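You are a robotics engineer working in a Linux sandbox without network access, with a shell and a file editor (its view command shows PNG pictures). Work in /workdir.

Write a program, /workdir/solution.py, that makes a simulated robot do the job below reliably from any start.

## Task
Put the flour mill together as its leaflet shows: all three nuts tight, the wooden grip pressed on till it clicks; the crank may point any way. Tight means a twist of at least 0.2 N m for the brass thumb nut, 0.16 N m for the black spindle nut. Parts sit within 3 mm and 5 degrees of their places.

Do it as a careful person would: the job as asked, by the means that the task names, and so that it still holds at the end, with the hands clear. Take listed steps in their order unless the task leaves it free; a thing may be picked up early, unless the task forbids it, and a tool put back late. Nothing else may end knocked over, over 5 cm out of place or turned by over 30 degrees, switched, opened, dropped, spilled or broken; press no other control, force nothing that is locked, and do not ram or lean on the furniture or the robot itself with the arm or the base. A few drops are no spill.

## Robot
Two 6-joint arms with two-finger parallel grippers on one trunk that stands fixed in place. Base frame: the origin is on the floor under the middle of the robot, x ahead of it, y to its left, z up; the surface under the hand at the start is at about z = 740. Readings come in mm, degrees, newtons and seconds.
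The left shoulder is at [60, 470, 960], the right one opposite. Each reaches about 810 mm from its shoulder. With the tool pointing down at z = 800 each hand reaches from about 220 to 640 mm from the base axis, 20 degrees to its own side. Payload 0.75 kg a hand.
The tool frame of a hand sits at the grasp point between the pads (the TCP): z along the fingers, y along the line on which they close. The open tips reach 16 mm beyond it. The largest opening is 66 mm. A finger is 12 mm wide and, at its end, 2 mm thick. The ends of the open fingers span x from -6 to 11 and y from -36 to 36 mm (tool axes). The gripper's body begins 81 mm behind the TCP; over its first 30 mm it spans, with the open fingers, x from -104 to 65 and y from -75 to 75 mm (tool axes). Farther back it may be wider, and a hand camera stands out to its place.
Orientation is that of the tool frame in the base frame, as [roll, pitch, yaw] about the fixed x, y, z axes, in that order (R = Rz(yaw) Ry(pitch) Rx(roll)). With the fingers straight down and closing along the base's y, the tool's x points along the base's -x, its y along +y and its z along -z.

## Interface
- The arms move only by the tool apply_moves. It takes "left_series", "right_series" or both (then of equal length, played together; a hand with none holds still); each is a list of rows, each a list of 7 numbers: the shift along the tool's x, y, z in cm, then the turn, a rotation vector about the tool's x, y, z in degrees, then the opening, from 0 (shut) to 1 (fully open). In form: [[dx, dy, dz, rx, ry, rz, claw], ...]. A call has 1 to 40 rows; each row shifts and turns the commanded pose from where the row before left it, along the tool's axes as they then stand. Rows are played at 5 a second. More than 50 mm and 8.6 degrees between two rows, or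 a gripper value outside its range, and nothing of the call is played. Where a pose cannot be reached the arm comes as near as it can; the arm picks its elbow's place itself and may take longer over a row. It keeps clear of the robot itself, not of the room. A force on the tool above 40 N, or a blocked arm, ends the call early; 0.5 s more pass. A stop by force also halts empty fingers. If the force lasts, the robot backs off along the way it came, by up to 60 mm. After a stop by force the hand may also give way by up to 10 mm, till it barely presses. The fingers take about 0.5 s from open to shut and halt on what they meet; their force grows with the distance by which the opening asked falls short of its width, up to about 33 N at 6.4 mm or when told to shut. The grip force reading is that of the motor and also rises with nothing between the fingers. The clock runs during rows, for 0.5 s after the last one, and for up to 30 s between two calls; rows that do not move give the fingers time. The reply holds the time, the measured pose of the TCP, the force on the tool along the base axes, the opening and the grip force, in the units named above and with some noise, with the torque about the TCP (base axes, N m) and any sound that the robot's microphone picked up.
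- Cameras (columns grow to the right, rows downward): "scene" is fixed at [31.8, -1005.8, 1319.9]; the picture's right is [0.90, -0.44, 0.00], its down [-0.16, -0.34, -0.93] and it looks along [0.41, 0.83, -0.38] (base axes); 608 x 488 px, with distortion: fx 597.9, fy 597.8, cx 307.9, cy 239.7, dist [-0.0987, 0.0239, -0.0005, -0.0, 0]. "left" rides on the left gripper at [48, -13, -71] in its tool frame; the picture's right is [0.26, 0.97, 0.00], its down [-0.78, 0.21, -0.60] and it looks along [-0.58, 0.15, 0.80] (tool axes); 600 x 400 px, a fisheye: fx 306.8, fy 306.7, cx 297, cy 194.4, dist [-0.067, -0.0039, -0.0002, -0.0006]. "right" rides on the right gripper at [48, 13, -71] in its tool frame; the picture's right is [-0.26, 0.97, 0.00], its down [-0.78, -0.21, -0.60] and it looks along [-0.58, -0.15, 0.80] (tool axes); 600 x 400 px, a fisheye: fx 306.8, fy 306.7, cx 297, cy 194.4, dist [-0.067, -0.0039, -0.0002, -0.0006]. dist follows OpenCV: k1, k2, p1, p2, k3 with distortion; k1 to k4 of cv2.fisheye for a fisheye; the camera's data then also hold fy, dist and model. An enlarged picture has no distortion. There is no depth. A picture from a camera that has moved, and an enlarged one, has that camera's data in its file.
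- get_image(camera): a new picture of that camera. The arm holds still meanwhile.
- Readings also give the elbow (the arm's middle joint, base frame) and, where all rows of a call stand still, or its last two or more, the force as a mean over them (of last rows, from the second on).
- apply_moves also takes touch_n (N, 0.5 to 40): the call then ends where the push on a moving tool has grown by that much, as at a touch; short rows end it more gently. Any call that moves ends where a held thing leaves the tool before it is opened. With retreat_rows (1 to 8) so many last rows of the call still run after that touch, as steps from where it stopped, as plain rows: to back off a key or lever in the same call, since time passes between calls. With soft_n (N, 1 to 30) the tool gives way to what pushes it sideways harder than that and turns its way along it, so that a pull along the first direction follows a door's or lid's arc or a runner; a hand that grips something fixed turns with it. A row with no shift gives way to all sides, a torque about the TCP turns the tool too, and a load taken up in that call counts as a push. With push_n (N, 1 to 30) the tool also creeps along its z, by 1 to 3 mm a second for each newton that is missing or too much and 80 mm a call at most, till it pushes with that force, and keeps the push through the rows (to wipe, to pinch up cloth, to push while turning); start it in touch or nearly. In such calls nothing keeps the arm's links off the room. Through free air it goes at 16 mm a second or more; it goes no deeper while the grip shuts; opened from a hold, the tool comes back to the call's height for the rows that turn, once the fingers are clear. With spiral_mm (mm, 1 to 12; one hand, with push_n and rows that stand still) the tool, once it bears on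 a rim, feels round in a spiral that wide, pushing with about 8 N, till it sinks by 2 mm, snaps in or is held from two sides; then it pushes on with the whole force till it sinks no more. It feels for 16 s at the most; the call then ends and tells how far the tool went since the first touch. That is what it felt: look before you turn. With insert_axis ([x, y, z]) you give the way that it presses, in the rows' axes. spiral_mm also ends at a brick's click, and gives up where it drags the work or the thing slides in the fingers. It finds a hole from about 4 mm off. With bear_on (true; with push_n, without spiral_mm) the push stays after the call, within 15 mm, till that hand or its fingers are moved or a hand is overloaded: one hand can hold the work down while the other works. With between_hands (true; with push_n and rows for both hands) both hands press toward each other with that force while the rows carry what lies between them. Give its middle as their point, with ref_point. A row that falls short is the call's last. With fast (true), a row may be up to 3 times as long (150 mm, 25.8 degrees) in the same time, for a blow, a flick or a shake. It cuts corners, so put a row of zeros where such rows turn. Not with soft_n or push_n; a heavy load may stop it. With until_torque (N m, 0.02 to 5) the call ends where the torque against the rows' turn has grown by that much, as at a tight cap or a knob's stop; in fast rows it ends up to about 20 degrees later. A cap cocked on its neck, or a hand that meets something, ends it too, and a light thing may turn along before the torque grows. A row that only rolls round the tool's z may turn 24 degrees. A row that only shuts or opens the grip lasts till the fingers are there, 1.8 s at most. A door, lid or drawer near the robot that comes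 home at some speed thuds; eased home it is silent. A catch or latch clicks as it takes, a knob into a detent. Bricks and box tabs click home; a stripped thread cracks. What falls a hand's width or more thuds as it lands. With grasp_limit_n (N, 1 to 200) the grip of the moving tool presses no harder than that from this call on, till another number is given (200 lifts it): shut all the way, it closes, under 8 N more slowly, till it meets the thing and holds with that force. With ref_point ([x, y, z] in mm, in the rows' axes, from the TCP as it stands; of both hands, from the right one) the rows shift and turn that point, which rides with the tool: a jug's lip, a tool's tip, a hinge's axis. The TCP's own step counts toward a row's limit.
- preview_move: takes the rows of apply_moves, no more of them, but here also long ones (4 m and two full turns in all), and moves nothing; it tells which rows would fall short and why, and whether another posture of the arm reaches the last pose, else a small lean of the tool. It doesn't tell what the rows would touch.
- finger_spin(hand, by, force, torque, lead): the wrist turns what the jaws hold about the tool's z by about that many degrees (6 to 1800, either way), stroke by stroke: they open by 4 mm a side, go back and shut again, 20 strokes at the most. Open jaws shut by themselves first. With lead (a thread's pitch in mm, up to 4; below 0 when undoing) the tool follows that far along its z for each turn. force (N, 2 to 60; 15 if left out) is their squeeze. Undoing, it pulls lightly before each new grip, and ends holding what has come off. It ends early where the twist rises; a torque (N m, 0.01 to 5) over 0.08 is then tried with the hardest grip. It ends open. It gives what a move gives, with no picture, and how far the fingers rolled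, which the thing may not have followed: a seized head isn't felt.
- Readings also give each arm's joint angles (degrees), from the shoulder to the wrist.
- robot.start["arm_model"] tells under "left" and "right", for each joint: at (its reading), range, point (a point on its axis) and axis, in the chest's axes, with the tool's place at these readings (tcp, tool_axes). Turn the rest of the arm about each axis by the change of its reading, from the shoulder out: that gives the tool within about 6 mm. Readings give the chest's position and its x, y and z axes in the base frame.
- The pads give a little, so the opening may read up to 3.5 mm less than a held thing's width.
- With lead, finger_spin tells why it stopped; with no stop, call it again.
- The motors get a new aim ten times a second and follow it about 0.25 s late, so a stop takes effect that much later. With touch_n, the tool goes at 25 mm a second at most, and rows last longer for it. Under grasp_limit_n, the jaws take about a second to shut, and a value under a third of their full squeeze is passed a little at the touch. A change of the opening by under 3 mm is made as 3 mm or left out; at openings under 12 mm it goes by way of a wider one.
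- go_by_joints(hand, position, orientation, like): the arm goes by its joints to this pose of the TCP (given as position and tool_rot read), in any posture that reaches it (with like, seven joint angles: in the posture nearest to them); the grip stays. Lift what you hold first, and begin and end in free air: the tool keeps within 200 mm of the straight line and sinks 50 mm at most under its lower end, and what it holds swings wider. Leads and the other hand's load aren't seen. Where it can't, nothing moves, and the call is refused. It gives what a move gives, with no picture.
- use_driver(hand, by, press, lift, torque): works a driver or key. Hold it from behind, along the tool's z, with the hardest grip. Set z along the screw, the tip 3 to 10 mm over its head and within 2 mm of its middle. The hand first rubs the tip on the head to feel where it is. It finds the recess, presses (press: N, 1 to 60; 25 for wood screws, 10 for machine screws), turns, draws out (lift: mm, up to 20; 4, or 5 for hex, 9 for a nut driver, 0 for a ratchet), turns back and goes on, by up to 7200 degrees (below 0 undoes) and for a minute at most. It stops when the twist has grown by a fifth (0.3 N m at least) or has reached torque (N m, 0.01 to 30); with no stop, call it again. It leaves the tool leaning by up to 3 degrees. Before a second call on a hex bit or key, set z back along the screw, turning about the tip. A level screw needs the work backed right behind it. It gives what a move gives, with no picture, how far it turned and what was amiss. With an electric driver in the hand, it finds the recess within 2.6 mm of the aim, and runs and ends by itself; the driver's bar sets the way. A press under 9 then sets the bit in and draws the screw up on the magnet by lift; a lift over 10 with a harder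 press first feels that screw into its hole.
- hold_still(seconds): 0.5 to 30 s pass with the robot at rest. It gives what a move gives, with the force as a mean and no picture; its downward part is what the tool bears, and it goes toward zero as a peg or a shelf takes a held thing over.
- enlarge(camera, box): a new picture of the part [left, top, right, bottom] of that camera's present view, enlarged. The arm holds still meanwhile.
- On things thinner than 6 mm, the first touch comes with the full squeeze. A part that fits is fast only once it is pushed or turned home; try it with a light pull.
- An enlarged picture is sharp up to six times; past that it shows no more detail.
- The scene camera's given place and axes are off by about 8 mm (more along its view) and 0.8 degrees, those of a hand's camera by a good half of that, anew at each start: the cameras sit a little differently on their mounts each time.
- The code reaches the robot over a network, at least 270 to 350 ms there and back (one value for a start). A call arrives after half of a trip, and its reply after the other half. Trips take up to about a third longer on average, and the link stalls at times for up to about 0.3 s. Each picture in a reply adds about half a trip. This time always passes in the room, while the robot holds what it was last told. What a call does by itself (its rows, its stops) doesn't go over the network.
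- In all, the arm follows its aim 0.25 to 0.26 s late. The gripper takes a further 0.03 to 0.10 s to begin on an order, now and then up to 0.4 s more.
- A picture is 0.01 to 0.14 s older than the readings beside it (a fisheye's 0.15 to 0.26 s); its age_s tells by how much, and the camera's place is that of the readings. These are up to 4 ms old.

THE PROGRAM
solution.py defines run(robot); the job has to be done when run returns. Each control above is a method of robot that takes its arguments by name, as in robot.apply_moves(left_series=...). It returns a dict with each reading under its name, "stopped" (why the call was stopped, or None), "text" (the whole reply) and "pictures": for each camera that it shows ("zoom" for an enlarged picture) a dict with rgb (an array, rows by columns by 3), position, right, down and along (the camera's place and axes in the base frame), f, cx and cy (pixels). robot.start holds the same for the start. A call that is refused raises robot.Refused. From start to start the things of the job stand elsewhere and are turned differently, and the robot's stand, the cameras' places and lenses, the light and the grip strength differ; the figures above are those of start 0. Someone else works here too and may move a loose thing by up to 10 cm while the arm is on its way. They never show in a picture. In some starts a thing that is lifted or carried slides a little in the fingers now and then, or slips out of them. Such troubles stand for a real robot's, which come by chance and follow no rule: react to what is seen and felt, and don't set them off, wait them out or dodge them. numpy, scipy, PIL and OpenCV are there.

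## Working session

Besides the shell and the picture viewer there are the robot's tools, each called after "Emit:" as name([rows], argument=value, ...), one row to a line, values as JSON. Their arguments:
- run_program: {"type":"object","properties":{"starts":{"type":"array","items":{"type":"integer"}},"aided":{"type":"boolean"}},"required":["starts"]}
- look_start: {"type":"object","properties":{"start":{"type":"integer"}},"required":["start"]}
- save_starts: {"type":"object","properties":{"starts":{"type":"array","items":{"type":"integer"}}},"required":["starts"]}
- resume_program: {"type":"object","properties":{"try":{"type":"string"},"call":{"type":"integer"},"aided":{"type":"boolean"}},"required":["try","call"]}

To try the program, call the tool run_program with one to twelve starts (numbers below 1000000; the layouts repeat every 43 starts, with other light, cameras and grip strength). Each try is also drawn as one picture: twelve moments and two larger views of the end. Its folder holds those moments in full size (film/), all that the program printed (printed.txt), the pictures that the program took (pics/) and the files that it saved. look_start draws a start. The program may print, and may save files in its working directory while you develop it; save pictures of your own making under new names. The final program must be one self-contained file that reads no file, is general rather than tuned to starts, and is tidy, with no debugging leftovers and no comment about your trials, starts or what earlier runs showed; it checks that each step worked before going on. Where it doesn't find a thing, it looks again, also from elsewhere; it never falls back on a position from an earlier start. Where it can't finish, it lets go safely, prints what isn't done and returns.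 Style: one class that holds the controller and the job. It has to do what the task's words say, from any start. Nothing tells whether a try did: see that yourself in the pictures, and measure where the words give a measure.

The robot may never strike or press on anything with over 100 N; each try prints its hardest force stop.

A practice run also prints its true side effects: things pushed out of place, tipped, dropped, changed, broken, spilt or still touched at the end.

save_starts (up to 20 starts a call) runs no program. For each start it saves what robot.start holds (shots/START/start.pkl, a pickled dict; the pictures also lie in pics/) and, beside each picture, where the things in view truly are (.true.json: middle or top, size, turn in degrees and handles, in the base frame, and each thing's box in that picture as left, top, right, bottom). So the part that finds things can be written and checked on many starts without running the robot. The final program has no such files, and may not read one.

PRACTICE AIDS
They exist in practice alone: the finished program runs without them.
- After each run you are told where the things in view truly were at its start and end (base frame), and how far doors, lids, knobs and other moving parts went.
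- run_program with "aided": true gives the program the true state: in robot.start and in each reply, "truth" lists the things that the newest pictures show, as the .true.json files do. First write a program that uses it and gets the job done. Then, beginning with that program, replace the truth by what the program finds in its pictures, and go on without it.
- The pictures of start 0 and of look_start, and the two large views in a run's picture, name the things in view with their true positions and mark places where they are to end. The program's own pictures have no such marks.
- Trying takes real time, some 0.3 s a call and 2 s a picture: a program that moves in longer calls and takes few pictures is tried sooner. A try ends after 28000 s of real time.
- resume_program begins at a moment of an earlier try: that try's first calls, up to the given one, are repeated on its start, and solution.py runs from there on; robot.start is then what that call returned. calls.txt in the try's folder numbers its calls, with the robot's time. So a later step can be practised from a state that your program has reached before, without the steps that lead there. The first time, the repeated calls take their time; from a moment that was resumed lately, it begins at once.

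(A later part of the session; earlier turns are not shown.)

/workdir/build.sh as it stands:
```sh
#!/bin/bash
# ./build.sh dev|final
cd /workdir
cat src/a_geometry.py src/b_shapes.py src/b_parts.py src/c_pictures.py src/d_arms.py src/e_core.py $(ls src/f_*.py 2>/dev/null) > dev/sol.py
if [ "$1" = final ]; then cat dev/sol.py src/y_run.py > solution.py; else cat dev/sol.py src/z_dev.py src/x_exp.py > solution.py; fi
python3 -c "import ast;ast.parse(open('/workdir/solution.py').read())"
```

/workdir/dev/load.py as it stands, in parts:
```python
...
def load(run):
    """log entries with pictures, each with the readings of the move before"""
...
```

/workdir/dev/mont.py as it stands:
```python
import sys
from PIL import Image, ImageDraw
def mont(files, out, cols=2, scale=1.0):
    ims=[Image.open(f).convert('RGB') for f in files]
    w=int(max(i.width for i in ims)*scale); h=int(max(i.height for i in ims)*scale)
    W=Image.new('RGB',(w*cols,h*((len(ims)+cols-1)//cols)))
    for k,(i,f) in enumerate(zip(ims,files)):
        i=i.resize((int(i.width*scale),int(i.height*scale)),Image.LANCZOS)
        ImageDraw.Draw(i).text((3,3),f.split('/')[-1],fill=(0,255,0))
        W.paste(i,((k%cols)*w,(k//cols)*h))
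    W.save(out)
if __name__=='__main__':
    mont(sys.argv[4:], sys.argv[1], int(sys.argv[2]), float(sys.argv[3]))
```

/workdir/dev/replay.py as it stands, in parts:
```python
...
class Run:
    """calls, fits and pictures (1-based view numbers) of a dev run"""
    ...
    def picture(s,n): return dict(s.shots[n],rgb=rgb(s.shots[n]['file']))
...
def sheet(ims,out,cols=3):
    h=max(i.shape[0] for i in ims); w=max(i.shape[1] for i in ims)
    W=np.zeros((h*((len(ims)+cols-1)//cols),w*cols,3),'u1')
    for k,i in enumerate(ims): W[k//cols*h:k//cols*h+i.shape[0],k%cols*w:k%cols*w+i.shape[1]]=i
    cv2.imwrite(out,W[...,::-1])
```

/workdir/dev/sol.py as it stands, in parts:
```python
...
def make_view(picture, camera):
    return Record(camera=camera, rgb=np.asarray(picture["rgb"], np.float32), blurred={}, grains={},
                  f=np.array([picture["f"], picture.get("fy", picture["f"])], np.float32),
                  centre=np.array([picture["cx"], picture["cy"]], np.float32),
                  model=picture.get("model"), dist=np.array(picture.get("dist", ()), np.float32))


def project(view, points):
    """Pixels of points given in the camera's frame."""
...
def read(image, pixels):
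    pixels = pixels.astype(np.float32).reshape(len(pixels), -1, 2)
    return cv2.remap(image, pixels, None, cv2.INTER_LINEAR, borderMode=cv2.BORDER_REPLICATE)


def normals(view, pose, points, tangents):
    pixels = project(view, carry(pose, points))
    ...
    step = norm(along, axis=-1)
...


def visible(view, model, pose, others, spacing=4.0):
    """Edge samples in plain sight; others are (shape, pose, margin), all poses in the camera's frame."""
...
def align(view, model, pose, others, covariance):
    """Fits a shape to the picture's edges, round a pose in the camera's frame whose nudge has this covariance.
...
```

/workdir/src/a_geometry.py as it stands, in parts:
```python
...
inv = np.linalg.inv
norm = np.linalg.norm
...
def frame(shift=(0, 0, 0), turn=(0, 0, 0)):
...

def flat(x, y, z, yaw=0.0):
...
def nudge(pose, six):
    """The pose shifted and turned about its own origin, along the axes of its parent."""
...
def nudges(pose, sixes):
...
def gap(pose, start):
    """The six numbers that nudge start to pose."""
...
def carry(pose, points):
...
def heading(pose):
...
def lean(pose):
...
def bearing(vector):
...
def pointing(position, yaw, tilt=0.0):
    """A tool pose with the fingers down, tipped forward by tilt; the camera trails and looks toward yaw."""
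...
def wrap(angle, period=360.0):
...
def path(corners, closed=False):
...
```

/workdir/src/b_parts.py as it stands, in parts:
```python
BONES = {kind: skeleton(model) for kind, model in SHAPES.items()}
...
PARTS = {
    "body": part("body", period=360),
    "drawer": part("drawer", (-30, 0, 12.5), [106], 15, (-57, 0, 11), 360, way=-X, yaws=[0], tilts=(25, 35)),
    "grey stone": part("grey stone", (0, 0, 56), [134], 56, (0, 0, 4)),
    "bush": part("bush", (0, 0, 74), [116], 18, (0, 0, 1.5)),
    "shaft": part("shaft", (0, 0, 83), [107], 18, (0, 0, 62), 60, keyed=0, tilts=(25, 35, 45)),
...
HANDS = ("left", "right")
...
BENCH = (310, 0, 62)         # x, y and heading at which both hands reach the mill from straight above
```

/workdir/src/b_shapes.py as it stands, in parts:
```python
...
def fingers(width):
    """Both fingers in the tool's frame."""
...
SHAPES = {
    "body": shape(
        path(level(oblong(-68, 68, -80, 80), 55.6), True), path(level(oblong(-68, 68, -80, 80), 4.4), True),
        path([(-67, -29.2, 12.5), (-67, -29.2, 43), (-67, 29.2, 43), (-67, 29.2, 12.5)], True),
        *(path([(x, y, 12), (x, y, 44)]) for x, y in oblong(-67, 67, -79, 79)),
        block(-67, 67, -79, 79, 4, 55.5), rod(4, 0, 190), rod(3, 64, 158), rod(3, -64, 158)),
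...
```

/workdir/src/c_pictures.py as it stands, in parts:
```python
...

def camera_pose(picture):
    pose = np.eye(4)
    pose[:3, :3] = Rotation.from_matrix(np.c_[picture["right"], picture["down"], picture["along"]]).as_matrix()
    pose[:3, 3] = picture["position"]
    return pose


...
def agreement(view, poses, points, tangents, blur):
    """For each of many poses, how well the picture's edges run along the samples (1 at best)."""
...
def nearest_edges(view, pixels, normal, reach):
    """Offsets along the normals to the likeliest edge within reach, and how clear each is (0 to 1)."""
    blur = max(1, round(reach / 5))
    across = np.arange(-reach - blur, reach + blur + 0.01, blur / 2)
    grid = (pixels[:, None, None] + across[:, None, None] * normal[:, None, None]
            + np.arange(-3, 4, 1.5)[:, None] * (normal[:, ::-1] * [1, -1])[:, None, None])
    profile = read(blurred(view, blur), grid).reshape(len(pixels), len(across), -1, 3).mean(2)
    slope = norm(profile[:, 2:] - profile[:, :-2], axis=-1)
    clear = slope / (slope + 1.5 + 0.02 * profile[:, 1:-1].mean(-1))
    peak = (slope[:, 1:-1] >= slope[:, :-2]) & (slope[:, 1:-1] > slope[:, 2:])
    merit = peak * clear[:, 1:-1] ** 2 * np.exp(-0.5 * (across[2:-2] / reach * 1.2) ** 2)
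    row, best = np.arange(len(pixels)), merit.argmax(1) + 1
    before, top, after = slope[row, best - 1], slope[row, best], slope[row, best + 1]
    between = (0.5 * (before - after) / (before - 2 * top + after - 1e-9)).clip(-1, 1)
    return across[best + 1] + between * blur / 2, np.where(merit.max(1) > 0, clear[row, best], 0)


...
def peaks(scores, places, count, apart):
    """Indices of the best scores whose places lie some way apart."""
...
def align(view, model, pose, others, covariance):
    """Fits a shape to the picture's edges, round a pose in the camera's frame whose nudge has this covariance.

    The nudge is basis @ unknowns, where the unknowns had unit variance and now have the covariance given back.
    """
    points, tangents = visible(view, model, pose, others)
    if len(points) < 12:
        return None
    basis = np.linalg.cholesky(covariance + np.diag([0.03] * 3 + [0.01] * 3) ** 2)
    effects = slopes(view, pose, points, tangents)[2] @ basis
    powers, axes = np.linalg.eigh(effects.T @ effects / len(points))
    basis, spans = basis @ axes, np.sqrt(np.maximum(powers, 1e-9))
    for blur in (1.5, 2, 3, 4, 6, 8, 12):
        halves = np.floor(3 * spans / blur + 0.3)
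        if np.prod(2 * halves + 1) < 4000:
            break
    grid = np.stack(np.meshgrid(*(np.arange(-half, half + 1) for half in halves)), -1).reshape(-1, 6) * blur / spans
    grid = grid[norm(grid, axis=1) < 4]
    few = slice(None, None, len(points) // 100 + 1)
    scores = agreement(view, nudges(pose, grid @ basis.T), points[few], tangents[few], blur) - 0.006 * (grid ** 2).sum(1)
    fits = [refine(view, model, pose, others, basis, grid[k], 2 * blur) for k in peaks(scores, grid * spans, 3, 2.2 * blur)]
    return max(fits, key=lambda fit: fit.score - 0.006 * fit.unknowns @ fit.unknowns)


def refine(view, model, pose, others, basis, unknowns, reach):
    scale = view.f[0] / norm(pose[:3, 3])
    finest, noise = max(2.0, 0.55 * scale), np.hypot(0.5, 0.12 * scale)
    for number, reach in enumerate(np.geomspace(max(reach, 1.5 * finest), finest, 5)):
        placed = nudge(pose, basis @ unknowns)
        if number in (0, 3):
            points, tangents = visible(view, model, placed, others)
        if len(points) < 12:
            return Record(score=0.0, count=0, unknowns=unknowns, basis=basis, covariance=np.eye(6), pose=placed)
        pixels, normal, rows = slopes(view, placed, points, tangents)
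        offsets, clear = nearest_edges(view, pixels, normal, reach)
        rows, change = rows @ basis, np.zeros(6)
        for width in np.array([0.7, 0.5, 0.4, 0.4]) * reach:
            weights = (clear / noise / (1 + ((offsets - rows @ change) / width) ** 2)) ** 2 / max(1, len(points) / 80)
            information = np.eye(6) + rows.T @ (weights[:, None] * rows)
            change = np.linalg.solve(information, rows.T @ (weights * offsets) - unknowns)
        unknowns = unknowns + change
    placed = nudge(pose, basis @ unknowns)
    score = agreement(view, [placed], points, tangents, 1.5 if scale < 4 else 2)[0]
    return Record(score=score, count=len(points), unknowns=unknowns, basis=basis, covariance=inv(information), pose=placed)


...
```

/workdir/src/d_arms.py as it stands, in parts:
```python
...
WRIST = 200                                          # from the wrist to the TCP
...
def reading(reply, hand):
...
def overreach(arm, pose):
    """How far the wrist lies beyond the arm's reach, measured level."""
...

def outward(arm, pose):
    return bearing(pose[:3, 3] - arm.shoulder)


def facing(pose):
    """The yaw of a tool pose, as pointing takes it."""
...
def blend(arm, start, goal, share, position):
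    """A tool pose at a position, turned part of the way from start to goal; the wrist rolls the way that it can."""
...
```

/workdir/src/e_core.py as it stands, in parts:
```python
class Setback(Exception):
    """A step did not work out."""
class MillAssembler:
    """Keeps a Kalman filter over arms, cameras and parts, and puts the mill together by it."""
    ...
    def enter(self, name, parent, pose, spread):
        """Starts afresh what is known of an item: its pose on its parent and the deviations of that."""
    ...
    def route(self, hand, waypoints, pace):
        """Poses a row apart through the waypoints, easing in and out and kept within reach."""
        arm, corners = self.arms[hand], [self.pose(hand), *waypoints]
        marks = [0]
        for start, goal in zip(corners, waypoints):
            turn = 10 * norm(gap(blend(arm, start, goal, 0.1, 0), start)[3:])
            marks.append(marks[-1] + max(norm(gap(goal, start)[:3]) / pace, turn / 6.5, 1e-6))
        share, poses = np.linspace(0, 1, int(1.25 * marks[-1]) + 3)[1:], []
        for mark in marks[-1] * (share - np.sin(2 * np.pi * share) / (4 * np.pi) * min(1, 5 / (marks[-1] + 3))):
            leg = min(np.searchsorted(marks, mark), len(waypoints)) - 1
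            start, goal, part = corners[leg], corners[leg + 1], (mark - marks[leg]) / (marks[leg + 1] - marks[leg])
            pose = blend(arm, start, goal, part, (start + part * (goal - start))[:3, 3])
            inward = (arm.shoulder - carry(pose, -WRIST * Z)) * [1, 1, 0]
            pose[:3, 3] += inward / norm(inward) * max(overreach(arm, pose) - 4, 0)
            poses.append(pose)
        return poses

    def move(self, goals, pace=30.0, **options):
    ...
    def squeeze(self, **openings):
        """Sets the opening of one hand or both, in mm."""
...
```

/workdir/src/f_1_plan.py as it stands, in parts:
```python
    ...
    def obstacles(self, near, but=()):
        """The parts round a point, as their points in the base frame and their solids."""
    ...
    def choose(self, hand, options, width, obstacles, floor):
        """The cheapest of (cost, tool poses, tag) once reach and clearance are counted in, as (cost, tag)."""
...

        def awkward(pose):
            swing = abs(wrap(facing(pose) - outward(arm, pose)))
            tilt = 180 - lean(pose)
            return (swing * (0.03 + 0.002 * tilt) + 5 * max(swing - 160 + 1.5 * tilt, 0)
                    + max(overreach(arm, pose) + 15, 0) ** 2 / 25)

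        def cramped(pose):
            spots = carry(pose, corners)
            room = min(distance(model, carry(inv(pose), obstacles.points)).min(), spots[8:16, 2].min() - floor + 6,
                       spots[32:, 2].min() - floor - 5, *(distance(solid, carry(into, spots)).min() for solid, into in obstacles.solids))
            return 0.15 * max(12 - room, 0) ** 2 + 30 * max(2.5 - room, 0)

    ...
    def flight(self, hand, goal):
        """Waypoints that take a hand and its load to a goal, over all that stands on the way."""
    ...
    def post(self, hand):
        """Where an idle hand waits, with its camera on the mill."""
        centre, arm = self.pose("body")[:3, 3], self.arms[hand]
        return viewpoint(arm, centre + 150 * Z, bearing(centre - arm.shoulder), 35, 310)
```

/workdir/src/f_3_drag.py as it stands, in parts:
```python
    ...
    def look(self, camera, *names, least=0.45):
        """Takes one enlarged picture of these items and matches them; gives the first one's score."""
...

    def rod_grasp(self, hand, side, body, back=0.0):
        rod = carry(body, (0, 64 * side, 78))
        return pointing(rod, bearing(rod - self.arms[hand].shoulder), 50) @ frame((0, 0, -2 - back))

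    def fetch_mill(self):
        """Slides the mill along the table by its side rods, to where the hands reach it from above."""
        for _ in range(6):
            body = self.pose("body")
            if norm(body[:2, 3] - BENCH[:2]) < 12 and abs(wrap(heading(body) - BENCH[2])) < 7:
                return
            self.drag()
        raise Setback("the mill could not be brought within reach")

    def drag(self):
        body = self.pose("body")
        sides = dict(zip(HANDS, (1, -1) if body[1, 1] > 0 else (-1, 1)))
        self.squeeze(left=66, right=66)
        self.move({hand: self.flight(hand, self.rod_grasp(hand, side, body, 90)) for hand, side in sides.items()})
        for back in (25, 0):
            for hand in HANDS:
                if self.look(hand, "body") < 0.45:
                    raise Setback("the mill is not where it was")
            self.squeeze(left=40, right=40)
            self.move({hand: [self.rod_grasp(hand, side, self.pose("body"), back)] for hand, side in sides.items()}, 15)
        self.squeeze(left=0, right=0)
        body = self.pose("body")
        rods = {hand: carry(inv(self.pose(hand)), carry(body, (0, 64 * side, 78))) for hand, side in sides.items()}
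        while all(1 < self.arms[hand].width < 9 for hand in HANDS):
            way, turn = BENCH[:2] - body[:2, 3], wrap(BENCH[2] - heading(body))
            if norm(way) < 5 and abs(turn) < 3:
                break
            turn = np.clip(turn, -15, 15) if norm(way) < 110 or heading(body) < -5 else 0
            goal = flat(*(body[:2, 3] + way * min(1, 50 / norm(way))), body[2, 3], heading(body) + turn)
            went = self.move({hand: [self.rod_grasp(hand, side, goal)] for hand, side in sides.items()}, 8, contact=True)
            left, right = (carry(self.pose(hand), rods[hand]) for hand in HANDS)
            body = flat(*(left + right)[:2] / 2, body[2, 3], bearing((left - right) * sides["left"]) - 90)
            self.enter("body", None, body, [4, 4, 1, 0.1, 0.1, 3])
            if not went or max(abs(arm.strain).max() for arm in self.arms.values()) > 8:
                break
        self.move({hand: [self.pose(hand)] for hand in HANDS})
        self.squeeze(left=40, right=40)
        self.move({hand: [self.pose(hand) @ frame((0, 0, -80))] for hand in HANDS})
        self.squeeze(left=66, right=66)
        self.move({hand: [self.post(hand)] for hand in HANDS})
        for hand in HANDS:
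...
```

View /tmp/a.png

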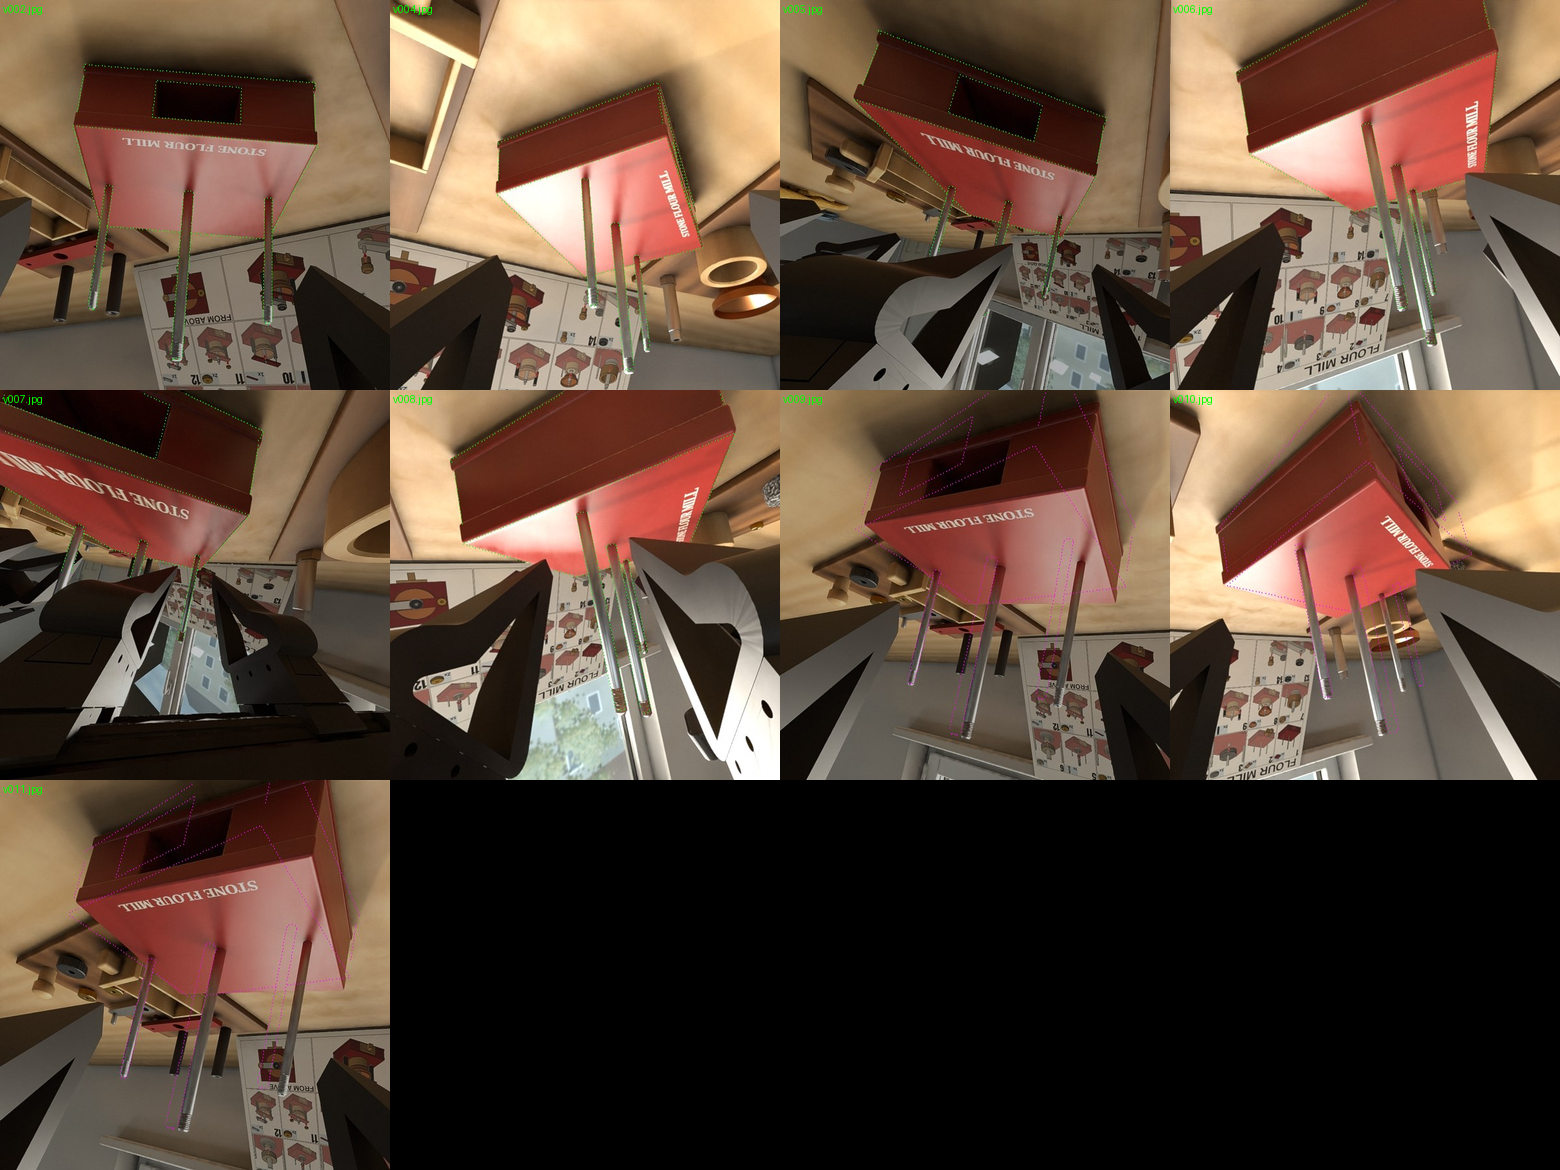

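```bash
cd /workdir && python3 - <<'E'
s=open('src/d_arms.py').read()
s=s.replace('''def outward(arm, pose):''','''def wrist_state(arm, pose):
    """By how many degrees the tool has to tip down to keep clear of a straight wrist, and the wrist's roll."""
    offset = carry(pose, -WRIST * Z) - arm.shoulder
    upper, fore, span = norm(arm.pivots[2] - arm.shoulder), norm(arm.pivots[4] - arm.pivots[2]), norm(offset)
    dip = np.arccos(min((span ** 2 + fore ** 2 - upper ** 2) / (2 * span * fore), 1)) - np.arcsin(offset[2] / span)
    forearm = (flat(0, 0, 0, bearing(offset)) @ frame(turn=(0, np.degrees(dip), 0)))[:3, :3]
    _, aside, up = pose[:3, 2] @ forearm
    hinge = np.cross(forearm[:, 0], pose[:3, 2]) @ pose[:3, :3]
    return np.degrees(0.3 - 3 * aside ** 2 + up), bearing((hinge[1], hinge[0]))


def outward(arm, pose):''')
open('src/d_arms.py','w').write(s)
s=open('src/e_core.py').read()
s=s.replace('''            inward = (arm.shoulder''','''            for _ in range(3):
                sideways = flat(0, 0, 0, outward(arm, pose))[:3, 1]
                pose = nudge(pose, np.r_[0, 0, 0, 0.8 * sideways * max(wrist_state(arm, pose)[0] - 3, 0)])
            inward = (arm.shoulder''')
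open('src/e_core.py','w').write(s)
s=open('src/f_1_plan.py').read()
a=s.index('        def awkward'); b=s.index('        def cramped')
s=s[:a]+'''        def awkward(pose):
            swing, (straight, roll) = abs(wrap(facing(pose) - outward(arm, pose))), wrist_state(arm, pose)
            return (swing * (0.03 + 0.001 * (180 - lean(pose))) + 5 * max(abs(roll) - 150, swing - 160, 0)
                    + max(overreach(arm, pose) + 15, 0) ** 2 / 25 + max(straight + 5, 0) ** 2 / 3)

'''+s[b:]
s=s.replace("bearing(centre - arm.shoulder), 35, 310)","bearing(centre - arm.shoulder), 30, 310)")
open('src/f_1_plan.py','w').write(s)
s=open('src/f_3_drag.py').read()
a=s.index('    def rod_grasp')
s=s[:a]+'''    def fetch_mill(self):
        """Slides the mill along the table by its side rods, to where the hands reach it from above."""
        for _ in range(9):
            body = self.pose("body")
            way, turn = BENCH[:2] - body[:2, 3], wrap(BENCH[2] - heading(body))
            if norm(way) < 12 and abs(turn) < 8:
                return
            turn = np.clip(turn if norm(way) < 170 else -heading(body) / 2, -35, 35)
            self.drag(flat(*(body[:2, 3] + way * min(1, 150 / norm(way))), body[2, 3], heading(body) + turn))
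        raise Setback("the mill could not be brought within reach")

    def rod_grasp(self, hand, goal):
        """The side rod nearer to a hand, and a grasp of it whose pads face the pull; both in the mill's frame."""
        body, arm = self.pose("body"), self.arms[hand]
        side = 1 if (body[1, 1] > 0) == (hand == "left") else -1
        rod, options = np.array([0, 64 * side, 80]), []
        for tilt in (30, 37, 44, 52):
            for swing in range(-60, 61, 10):
                grasp = pointing(rod, swing - 90 * side, tilt)
                options.append((0.2 * abs(swing) + 0.1 * tilt, [body @ grasp, goal @ grasp, blend(
                    arm, body @ grasp, goal @ grasp, 0.5, carry((body + goal) / 2, rod))], grasp))
        return rod, self.choose(hand, options, 30, self.obstacles(body[:3, 3], ["body"]), body[2, 3])[1]

    def drag(self, goal):
        rods, grasps = zip(*(self.rod_grasp(hand, goal) for hand in HANDS))

        def holding(body, back=0.0):
            return {hand: [body @ grasp @ frame((0, 0, -back))] for hand, grasp in zip(HANDS, grasps)}

        self.move({hand: self.flight(hand, poses[0]) for hand, poses in holding(self.pose("body"), 70).items()})
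        for hand in HANDS:
            if self.look(hand, "body") < 0.45:
                raise Setback("the mill is not where it was")
        for arm in self.arms.values():
            arm.opening = 36
        self.move(holding(self.pose("body")), 15)
        self.squeeze(left=0, right=0)
        start = body = self.pose("body")
        spots = [carry(inv(self.pose(hand)) @ body, rod) for hand, rod in zip(HANDS, rods)]
        held = all(1 < arm.width < 9 for arm in self.arms.values())
        for share in (0.4, 0.8, 1, 1):
            if held and (norm(gap(goal, body)[:2]) > 4 or abs(gap(goal, body)[5]) > 3):
                held = self.move(holding(nudge(start, share * gap(goal, start))), 10, contact=True)
                left, right = (carry(self.pose(hand), spot) for hand, spot in zip(HANDS, spots))
                body = flat(*(left + right)[:2] / 2, body[2, 3], bearing((left - right) * rods[0][1]) - 90)
        self.enter("body", None, body, [6, 6, 1, 0.1, 0.1, 4] if held else [15, 15, 1, 0.1, 0.1, 8])
        self.move({hand: [self.pose(hand)] for hand in HANDS})
        self.squeeze(left=36, right=36)
        self.move({hand: [self.pose(hand) @ frame((0, 0, -70))] for hand in HANDS})
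        self.squeeze(left=66, right=66)
        for hand in HANDS:
            self.look(hand, "body")
'''
open('src/f_3_drag.py','w').write(s)
E
./build.sh dev && cat > /tmp/w.py <<'E'
import sys; sys.path.insert(0,'/workdir/dev')
from replay import *; from sol import *
R=Run('016_start1'); s=MillAssembler(R)
print(s.arms['left'].pivots)
for n,k,r in R.calls:
    if n=='apply_moves': print([(np.round(wrist_state(s.arms[h],reading(r,h))),np.round(r[h+'_joint angles'][4:])) for h in HANDS])
E
python3 /tmp/w.py
```

```text
[[  60.1  470.1  911.8]
 [  60.1  470.1  959.9]
 [ 122.6  361.2 1238.8]
 [ 221.3  189.  1263.7]
 [ 270.6  103.  1276.2]
 [ 269.8  104.3 1171.5]]
[(array([-11., -11.]), array([-7., 29., 11.])), (array([-12.,  10.]), array([-6., 30., 10.]))]
[(array([-11., -11.]), array([-7., 29., 11.])), (array([-12.,  10.]), array([-6., 30., 10.]))]
[(array([15.,  2.]), array([ 7.,  2., -2.])), (array([ 22., 179.]), array([ 4., -4., -1.]))]
[(array([15.,  4.]), array([ 9.,  2., -4.])), (array([ 21., 180.]), array([ 3., -4., -0.]))]
[(array([16., 11.]), array([ 15.,   2., -10.])), (array([ 21., 175.]), array([ 9., -4., -5.]))]
[(array([15., 14.]), array([ 15.,   2., -10.])), (array([ 21., 175.]), array([ 9., -4., -5.]))]
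[(array([14., -9.]), array([-3.,  3.,  8.])), (array([ 20., 175.]), array([11., -3., -7.]))]
[(array([14., -8.]), array([-4.,  3.,  9.])), (array([ 20., 176.]), array([ 9., -3., -5.]))]
[(array([  23., -177.]), array([ 8., -6., -3.])), (array([ 26., 180.]), array([ 4., -8., -1.]))]
[(array([ 28., 175.]), array([  0., -11.,   5.])), (array([  29., -178.]), array([  1., -12.,   2.]))]
[(array([ 29., 177.]), array([  1., -12.,   3.])), (array([  30., -179.]), array([  2., -13.,   1.]))]
[(array([ 30., 177.]), array([  1., -12.,   3.])), (array([  30., -179.]), array([  2., -13.,   1.]))]
[(array([ 29., 177.]), array([  1., -12.,   3.])), (array([  30., -177.]), array([  2., -13.,   2.]))]
[(array([ 28., 176.]), array([  0., -11.,   4.])), (array([  29., -177.]), array([  1., -12.,   3.]))]
[(array([ 28., 177.]), array([  2., -10.,   3.])), (array([  29., -177.]), array([  1., -12.,   3.]))]
[(array([17.,  2.]), array([3., 0., 2.])), (array([ 19., 146.]), array([ 39.,  -3., -35.]))]
[(array([17., -0.]), array([3., 1., 2.])), (array([ 19., 144.]), array([ 41.,  -3., -36.]))]
[(array([13.,  6.]), array([12.,  4., -6.])), (array([ 19., 138.]), array([ 46.,  -2., -42.]))]
```

Emit:
run_program(starts=[1], aided=true)

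```text
start 1: the program ran to its end; ended at 11 s after 7 calls; force stops 0; side effects: none; picture: runs/017_start1/film.png
truly, at the start (base frame, mm): red mill body middle [535.0, 21.0, 835.0], turned -125.0 degrees; flour drawer middle [500.0, -155.0, 767.0], turned -90.0 degrees; grey millstone middle [443.0, 204.0, 759.0], turned -87.0 degrees; brass bush middle [516.0, 338.0, 754.0], turned -87.0 degrees; drive shaft middle [658.0, 201.0, 798.0], turned -87.0 degrees; beige millstone middle [437.0, 314.0, 760.0], turned -87.0 degrees; wooden stone casing middle [553.0, 208.0, 771.0], turned -87.0 degrees; copper hopper middle [624.0, 326.0, 770.0], turned -87.0 degrees; black pillar middle [677.0, -180.0, 791.0], turned -90.0 degrees; black pillar middle [677.0, -280.0, 791.0], turned -90.0 degrees; red bridge bar middle [620.0, -230.0, 762.0], turned -90.0 degrees; mill crank middle [558.0, -278.0, 765.0], turned -90.0 degrees; brass thumb nut middle [500.0, -235.0, 757.0], turned -90.0 degrees; brass thumb nut middle [500.0, -305.0, 757.0], turned -90.0 degrees; black spindle nut middle [440.0, -235.0, 758.0], turned -90.0 degrees; wooden crank grip middle [440.0, -305.0, 770.0], turned -90.0 degrees
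truly, at the end (base frame, mm): red mill body middle [535.0, 21.0, 835.0], turned -125.0 degrees; flour drawer middle [500.0, -155.0, 767.0], turned -90.0 degrees; grey millstone middle [443.0, 204.0, 759.0], turned -87.0 degrees; brass bush middle [516.0, 338.0, 754.0], turned -87.0 degrees; drive shaft middle [658.0, 201.0, 798.0], turned -87.0 degrees; beige millstone middle [437.0, 314.0, 760.0], turned -87.0 degrees; wooden stone casing middle [553.0, 208.0, 771.0], turned -87.0 degrees; copper hopper middle [624.0, 326.0, 770.0], turned -87.0 degrees; black pillar middle [677.0, -180.0, 791.0], turned -90.0 degrees; black pillar middle [677.0, -280.0, 791.0], turned -90.0 degrees; red bridge bar middle [620.0, -230.0, 762.0], turned -90.0 degrees; mill crank middle [558.0, -278.0, 765.0], turned -90.0 degrees; brass thumb nut middle [500.0, -235.0, 757.0], turned -90.0 degrees; brass thumb nut middle [500.0, -305.0, 757.0], turned -90.0 degrees; black spindle nut middle [440.0, -235.0, 758.0], turned -90.0 degrees; wooden crank grip middle [440.0, -305.0, 770.0], turned -90.0 degrees
olution.py", line 1080, in outer
    try: return inner(s, *a, **k)
                ~~~~~^^^^^^^^^^^^
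  File "solution.py", line 943, in fetch_mill
    self.drag(flat(*(body[:2, 3] + way * min(1, 150 / norm(way))), body[2, 3], heading(body) + turn))
    ~~~~~~~~~^^^^^^^^^^^^^^^^^^^^^^^^^^^^^^^^^^^^^^^^^^^^^^^^^^^^^^^^^^^^^^^^^^^^^^^^^^^^^^^^^^^^^^^^
  File "solution.py", line 1080, in outer
    try: return inner(s, *a, **k)
                ~~~~~^^^^^^^^^^^^
  File "solution.py", line 967, in drag
    raise Setback("the mill is not where it was")
<run_path>.Setback: the mill is not where it was
```

```bash
cd /workdir && cut -c1-190 runs/017_start1/log.txt | tail -n +9 | grep -v squeeze | head -100
```

```text
   #6 left  to [570. 106. 881.] err [ 1.5  1.9 -2.4  0.5 -0.  -0. ] F [ 2. -0.  3.] w 66.0
   #6 right to [477. -56. 881.] err [ 1.2 -0.1 -0.6 -0.4  0.1  0.3] F [1. 1. 2.] w 66.0
   v005 left  body          REJ 0.32 n 395 u4.0 [-11.7   0.3 -12.9   2.2   2.3   0.1] 0.1s
! Setback in drag the mill is not where it was
! Setback in fetch_mill the mill is not where it was
Traceback (most recent call last):
  File "solution.py", line 1102, in run
    try: experiment(job)
         ~~~~~~~~~~^^^^^
  File "solution.py", line 1111, in experiment
    s.fetch_mill(); s.tell("body"); s.checkpoint("body")
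    ~~~~~~~~~~~~^^
  File "solution.py", line 1080, in outer
    try: return inner(s, *a, **k)
                ~~~~~^^^^^^^^^^^^
  File "solution.py", line 943, in fetch_mill
    self.drag(flat(*(body[:2, 3] + way * min(1, 150 / norm(way))), body[2, 3], heading(body) + turn))
    ~~~~~~~~~^^^^^^^^^^^^^^^^^^^^^^^^^^^^^^^^^^^^^^^^^^^^^^^^^^^^^^^^^^^^^^^^^^^^^^^^^^^^^^^^^^^^^^^^
  File "solution.py", line 1080, in outer
    try: return inner(s, *a, **k)
                ~~~~~^^^^^^^^^^^^
  File "solution.py", line 967, in drag
    raise Setback("the mill is not where it was")
<run_path>.Setback: the mill is not where it was

left flaws [ 2.29  0.41 -0.14 -8.7   0.49  2.   -6.45 -7.73 -0.22 -0.16  0.18  0.48 -0.31 -0.01 -0.02 -0.    0.   -0.    0.  ] mount [ 2.96 -2.61 -0.57 -0.93 -0.12 -0.61]
right flaws [ 1.32  0.06  0.   -4.5   0.84  3.59 -4.89  4.16 -0.02 -0.03 -0.    0.25 -0.52 -0.03  0.03 -0.   -0.01 -0.01 -0.01] mount [-4.77  1.36 -4.77  0.1   0.38 -0.03]
cpu 1.240048576
```

```bash
cd /workdir && cut -c1-190 runs/017_start1/log.txt | head -8; python3 dev/mont.py /tmp/a.png 3 0.8 runs/017_start1/v00[245].jpg; tail -3 runs/016_start1/log.txt;  cat > /tmp/w.py <<'E'
import sys; sys.path.insert(0,'/workdir/dev')
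from replay import *; from sol import *
R=Run('017_start1'); s=MillAssembler(R)
for n,k,r in R.calls:
    if n=='apply_moves': print([(np.round(wrist_state(s.arms[h],reading(r,h))),np.round(r[h+'_joint angles'])) for h in HANDS])
for f in R.fits: print(f['name'],np.sqrt(np.diag(f['cov'])))
E
python3 /tmp/w.py
```

```text
   #1 left  to [365. 135. 979.] err [-0.6 -0.3 -0.6  0.1  0.2  0.1] F [ 6. -7. -0.] w 66.0
   #1 right to [369. -99. 979.] err [ 0.9  0.1 -1.6 -0.2  0.2 -0.2] F [ 5.  7. -0.] w 66.0
   v001 left  left fingers  ok  0.89 n 237 u2.7 [ 2.8 -1.4  0.7 -0.3  0.4 -0.9] 0.1s
   v002 left  body          ok  0.56 n 796 u5.1 [-6.3 -2.6 -3.1 -4.9  5.6  0.2] 0.2s
   v003 right right fingers ok  0.79 n 231 u1.8 [-0.2 -2.  -6.   0.3 -0.3 -0. ] 0.1s
   v004 right body          ok  0.78 n 724 u4.3 [1.2 7.6 1.4 2.2 1.6 2.6] 0.2s
> fetch_mill #5 t3
> drag #5 t3
left flaws [ 0.81 -0.45  0.12 -3.08 -0.07 -1.77  0.4  -0.48 -3.05 -0.17 -0.49  2.11 -2.28  0.02 -0.01 -0.01 -0.    0.   -0.  ] mount [ 3.02 -2.41 -0.61 -0.83 -0.14 -0.55]
right flaws [ 0.35 -0.11 -0.76 -1.38  2.44 -2.24 -0.43 -1.54 -3.64 -0.23  0.73 -2.35  1.84  0.08  0.02 -0.05  0.   -0.01  0.01] mount [-4.7   1.14 -4.79 -0.02  0.36 -0.08]
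cpu 2.367854245
[(array([-20.,  -8.]), array([ 49.,   3.,   0., 108.,  -4.,  40.,   8.])), (array([-21.,   8.]), array([ 51.,   8.,   0., 101.,  -4.,  42.,   8.]))]
[(array([-66.,  62.]), array([ 25.,  49.,   0.,  52.,  34.,  61., -62.])), (array([-18., -18.]), array([ 41.,  34.,   0.,  80.,  12.,  36., -18.]))]
left fingers [4.54 4.54 4.5  0.41 0.41 0.41]
body [19.46 27.21 12.74  2.86  2.39  3.31]
right fingers [4.54 4.54 4.5  0.41 0.41 0.41]
body [19.96 27.71 12.53  2.87  2.08  3.27]
body [3.91 4.84 2.14 0.86 0.54 0.51]
```

View /tmp/a.png

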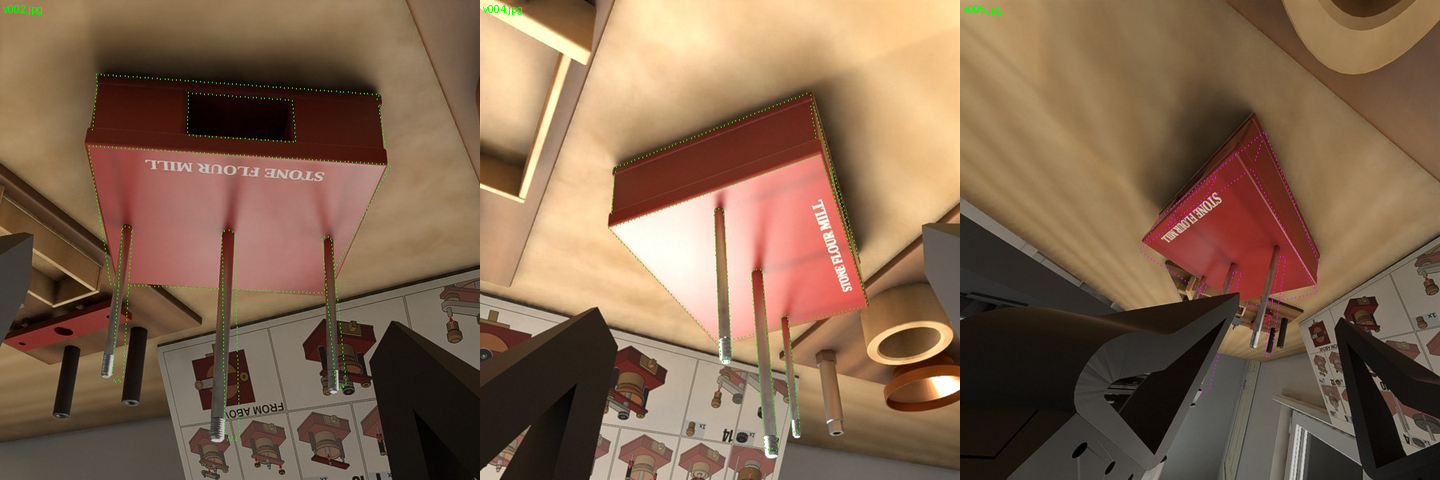

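```bash
cd /workdir && cat > dev/bench_make.py <<'E'
import sys; sys.path.insert(0,'/workdir/dev')
from replay import *; from sol import *
cases=[]
for run in ('014_start0','016_start1','017_start1'):
    R=Run(run)
    for f in R.fits:
        if f['name'] not in PARTS: continue
        single=sum(g['view']==f['view'] for g in R.fits)==1
        if not single or (run!='014_start0' and f['score']<.7): continue
        v=make_view(R.picture(f['view']),f['camera']); h=f['camera'].split()[0]
        others=[(n,T) for n,T in f['world'].items() if n in PARTS and n!=f['name']]
        O=[(SHAPES[PARTS[n].kind],T,-.3) for n,T in others]+[(fingers(round(f['widths'][h],1)),f['world'][h],1)]
        fit=align(v,SHAPES[PARTS[f['name']].kind],f['before'] if run=='014_start0' else f['pose'],O,f['cov'] if run=='014_start0' else np.diag([.5]*3+[.2]*3)**2)
        if fit: cases.append(dict(run=run,view=f['view'],camera=f['camera'],name=f['name'],pose=fit.pose,score=fit.score,others=others,hand=f['world'][h],width=f['widths'][h],cam=f['cam'])); print(f['name'],f['view'],round(fit.score,2),fit.count,end=' | ')
    if run=='017_start1': big=R.fits[1]['cov']
pickle.dump((cases,big),open('/workdir/dev/cases.pkl','wb'))
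E
cat > dev/bench.py <<'E'
import sys; sys.path.insert(0,'/workdir/dev')
from replay import *; from sol import *; import time
cases,big=pickle.load(open('/workdir/dev/cases.pkl','rb')); runs={}; rng=np.random.default_rng(1); res={}; t=0;n=0
only=sys.argv[1:]
for c in cases:
    if only and c['name'] not in only: continue
    R=runs.setdefault(c['run'],None) or Run(c['run']); runs[c['run']]=R
    v=make_view(R.picture(c['view']),c['camera']); m=SHAPES[PARTS[c['name']].kind]; T=c['pose']; per=bool(PARTS[c['name']].period)
    A=np.kron(np.eye(2),c['cam'][:3,:3].T)
    covs=[big]*6 if c['name']=='body' else []
    covs+=[A@np.diag([8,8,3,.7,.7,6*per])**2@A.T]*2+[A@np.diag([2,2,2,4,4,6*per])**2@A.T]*2
    for k,cov in enumerate(covs):
        e=rng.multivariate_normal(np.zeros(6),cov); P=nudge(T,e)
        O=[(SHAPES[PARTS[n_].kind],Q,-.3) for n_,Q in c['others'] if cov is not big]+[(fingers(round(c['width'],1)),c['hand'],1)]
        t0=time.time(); f=align(v,m,P,O,cov); t+=time.time()-t0; n+=1
        B=BONES[PARTS[c['name']].kind]; ok=False
        if f:
            pts,tan=visible(v,m,T,O); px,nor,_=normals(v,T,pts,tan); G=f.pose
            if not per: G=G@flat(0,0,0,-heading(inv(T)@G))
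            d=np.sqrt((((project(v,carry(G,pts))-px)*nor).sum(1)**2).mean())*norm(T[:3,3])/v.f[0]; ok=d<.6 or f.score>c['score']+.02
        res.setdefault(c['name']+(' big' if cov is big else ''),[]).append(ok)
print({k:'%d/%d'%(sum(r),len(r)) for k,r in res.items()},'fail',sum(len(r)-sum(r) for r in res.values()),'%.2fs'%(t/n))
E
python3 dev/bench_make.py; echo; python3 dev/bench.py
```

```text
shaft 4 0.8 489 | hopper 6 0.9 1096 | grey stone 8 0.66 471 | beige stone 10 0.77 499 | bush 12 0.96 344 | casing 14 0.9 973 | body 16 0.83 858 | shaft 18 0.72 384 | hopper 20 0.86 799 | grey stone 22 0.55 258 | beige stone 24 0.68 290 | bush 26 0.91 190 | casing 28 0.96 727 | body 30 0.82 826 | shaft 32 0.77 460 | hopper 34 0.9 833 | grey stone 36 0.47 279 | beige stone 38 0.63 306 | bush 40 0.91 205 | casing 42 0.91 752 | body 44 0.81 768 | drawer 48 0.92 622 | crank 50 0.8 478 | grip 52 0.79 271 | thumb nut 1 54 0.93 246 | spindle nut 56 0.83 308 | pillar 1 58 0.91 260 | bridge 60 0.92 473 | drawer 62 0.86 700 | crank 64 0.86 424 | grip 66 0.79 205 | thumb nut 1 68 0.91 157 | spindle nut 70 0.88 201 | pillar 1 72 0.84 268 | bridge 74 0.9 433 | drawer 76 0.81 628 | crank 78 0.79 401 | grip 80 0.72 211 | thumb nut 1 82 0.7 163 | spindle nut 84 0.75 209 | pillar 1 86 0.92 274 | bridge 88 0.91 481 | body 2 0.8 792 | body 4 0.78 707 | body 5 0.81 603 | body 6 0.78 703 | body 7 0.79 498 | body 8 0.82 655 | body 4 0.78 725 | 
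{'shaft': '12/12', 'hopper': '12/12', 'grey stone': '11/12', 'beige stone': '12/12', 'bush': '12/12', 'casing': '12/12', 'body big': '27/60', 'body': '27/40', 'drawer': '7/12', 'crank': '12/12', 'grip': '12/12', 'thumb nut 1': '11/12', 'spindle nut': '10/12', 'pillar 1': '12/12', 'bridge': '12/12'} fail 55 0.09s
```

```bash
cd /workdir && python3 - <<'E'
s=open('src/c_pictures.py').read()
a=s.index('    for blur in (1.5, 2, 3, 4, 6, 8, 12):'); b=s.index('def refine(')
s=s[:a]+'''    few = slice(None, None, len(points) // 100 + 1)
    blurs = [blur for blur in BLURS if np.prod(2 * np.floor(3 * spans / blur + 0.3) + 1) > 2000]
    blurs = BLURS[:len(blurs) + 1][::-1]
    pool = SCATTER * np.minimum(1.3, 3 * spans / blurs[0])
    for blur in (blurs[0], *blurs):
        scores = agreement(view, nudges(pose, pool @ basis.T), points[few], tangents[few], blur) - 0.006 * (pool ** 2).sum(1)
        seeds = pool[peaks(scores, pool * spans, 12, 1.5 * blur)]
        pool = (seeds[:, None] + SCATTER[:120] * np.minimum(0.7, 0.6 * blur / spans)).reshape(-1, 6)
    fits = [refine(view, model, pose, others, basis, seed, 8) for seed in seeds[:3]]
    best = max(fits, key=merit)
    return max([best] + [refine(view, model, pose, others, basis, best.unknowns, reach) for reach in (8, 24)], key=merit)


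def merit(fit):
    return fit.score - 0.006 * fit.unknowns @ fit.unknowns


'''+s[b:]
s=s.replace('''def camera_pose(''','''BLURS = (1.5, 2, 3, 4, 6, 8, 12)
SCATTER = np.vstack([np.zeros(6), np.random.default_rng(0).normal(size=(4000, 6))])


def camera_pose(''')
s=s.replace("merit = peak","worth = peak").replace("merit.argmax","worth.argmax").replace("merit.max","worth.max")
open('src/c_pictures.py','w').write(s)
E
./build.sh dev; python3 dev/bench.py
```

```text
{'shaft': '12/12', 'hopper': '12/12', 'grey stone': '12/12', 'beige stone': '12/12', 'bush': '12/12', 'casing': '12/12', 'body big': '51/60', 'body': '34/40', 'drawer': '12/12', 'crank': '12/12', 'grip': '12/12', 'thumb nut 1': '11/12', 'spindle nut': '12/12', 'pillar 1': '12/12', 'bridge': '12/12'} fail 16 0.24s
```

```bash
cd /workdir && sed -i 's|        res.setdefault(c\[|        if not ok and f: print(c["name"],c["run"],c["view"],cov is big,"d %.1f score %.2f/%.2f u %.1f true u %.1f"%(d,f.score,c["score"],norm(f.unknowns),np.sqrt(e@np.linalg.pinv(cov)@e)),gap(f.pose,T))\n        res.setdefault(c[|' dev/bench.py && python3 dev/bench.py body
```

```text
body 014_start0 16 True d 0.7 score 0.83/0.83 u 3.2 true u 3.3 [-0.37 -0.58  1.46  0.88 -0.2   0.48]
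body 014_start0 16 False d 0.7 score 0.84/0.83 u 2.9 true u 2.2 [-0.37 -0.57  1.4   0.85 -0.2   0.48]
body 014_start0 16 False d 0.6 score 0.84/0.83 u 2.0 true u 1.1 [-0.23 -0.62  1.12  0.82 -0.14  0.45]
body 014_start0 16 False d 0.7 score 0.83/0.83 u 1.7 true u 2.1 [-0.41 -0.6   1.63  0.92 -0.2   0.46]
body 016_start1 5 True d 0.7 score 0.80/0.81 u 1.4 true u 1.1 [ 0.71  1.06 -0.51 -0.27  0.48  0.68]
body 016_start1 5 True d 0.7 score 0.80/0.81 u 2.3 true u 2.3 [ 0.81  1.12 -0.6  -0.23  0.55  0.77]
body 016_start1 5 True d 0.7 score 0.80/0.81 u 1.3 true u 1.8 [ 0.81  1.15 -0.59 -0.28  0.58  0.77]
body 016_start1 5 True d 0.7 score 0.80/0.81 u 2.4 true u 2.5 [ 0.78  1.13 -0.55 -0.29  0.53  0.73]
body 016_start1 5 True d 0.7 score 0.80/0.81 u 1.8 true u 1.8 [ 0.8   1.12 -0.58 -0.25  0.55  0.76]
body 016_start1 5 True d 0.7 score 0.80/0.81 u 2.3 true u 1.9 [ 0.69  1.04 -0.5  -0.27  0.46  0.66]
body 016_start1 5 False d 0.7 score 0.81/0.81 u 3.4 true u 3.1 [ 0.72  1.01 -0.53 -0.22  0.5   0.7 ]
body 016_start1 5 False d 0.6 score 0.81/0.81 u 2.7 true u 2.2 [ 0.67  0.95 -0.48 -0.23  0.48  0.67]
body 016_start1 5 False d 0.7 score 0.80/0.81 u 2.2 true u 1.8 [ 0.71  1.   -0.5  -0.24  0.5   0.7 ]
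body 016_start1 7 True d 95.8 score 0.36/0.79 u 1.9 true u 2.0 [-11.92  38.94  15.14  -4.78  -2.97  -2.52]
body 016_start1 7 True d 106.6 score 0.37/0.79 u 3.8 true u 2.5 [-48.34  22.7   29.52  -2.39  -1.83  -1.35]
body 016_start1 7 True d 96.9 score 0.37/0.79 u 3.3 true u 1.3 [-25.1   29.09  16.64  -1.95  -0.69  -0.41]
{'body big': '50/60', 'body': '34/40'} fail 16 0.28s
```

```bash
cd /workdir && cat > /tmp/o.py <<'E'
import sys; sys.path.insert(0,'/workdir/dev')
from part import *
cases,big=pickle.load(open('/workdir/dev/cases.pkl','rb')); ims=[]
for c in cases:
    if c['name']=='body' and (c['run'][:3],c['view']) in (('014',16),('016',6)):
        v=make_view(Run(c['run']).picture(c['view']),c['camera']); O=[(fingers(66),c['hand'],1)]
        f=align(v,SHAPES['body'],c['pose'],O,np.diag([2]*3+[1]*3)**2); print(f.score,np.sqrt(np.diag(f.basis@f.covariance@f.basis.T)))
        im=cv2.resize((255*(v.rgb/255)**.7).astype('u1'),None,fx=1.6,fy=1.6,interpolation=cv2.INTER_CUBIC)
        P,T=visible(v,SHAPES['body'],f.pose,O,8)
        for u,w in ((project(v,carry(f.pose,P))+.5)*1.6-.5).round().astype(int): im[w,u]=(0,255,0)
        ims.append(im[::-1,::-1])
sheet(ims,'/tmp/a.png',2)
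E
python3 /tmp/o.py
```

```text
0.84550375 [0.12 0.13 0.31 0.09 0.07 0.08]
0.78566694 [0.11 0.13 0.21 0.08 0.06 0.05]
```

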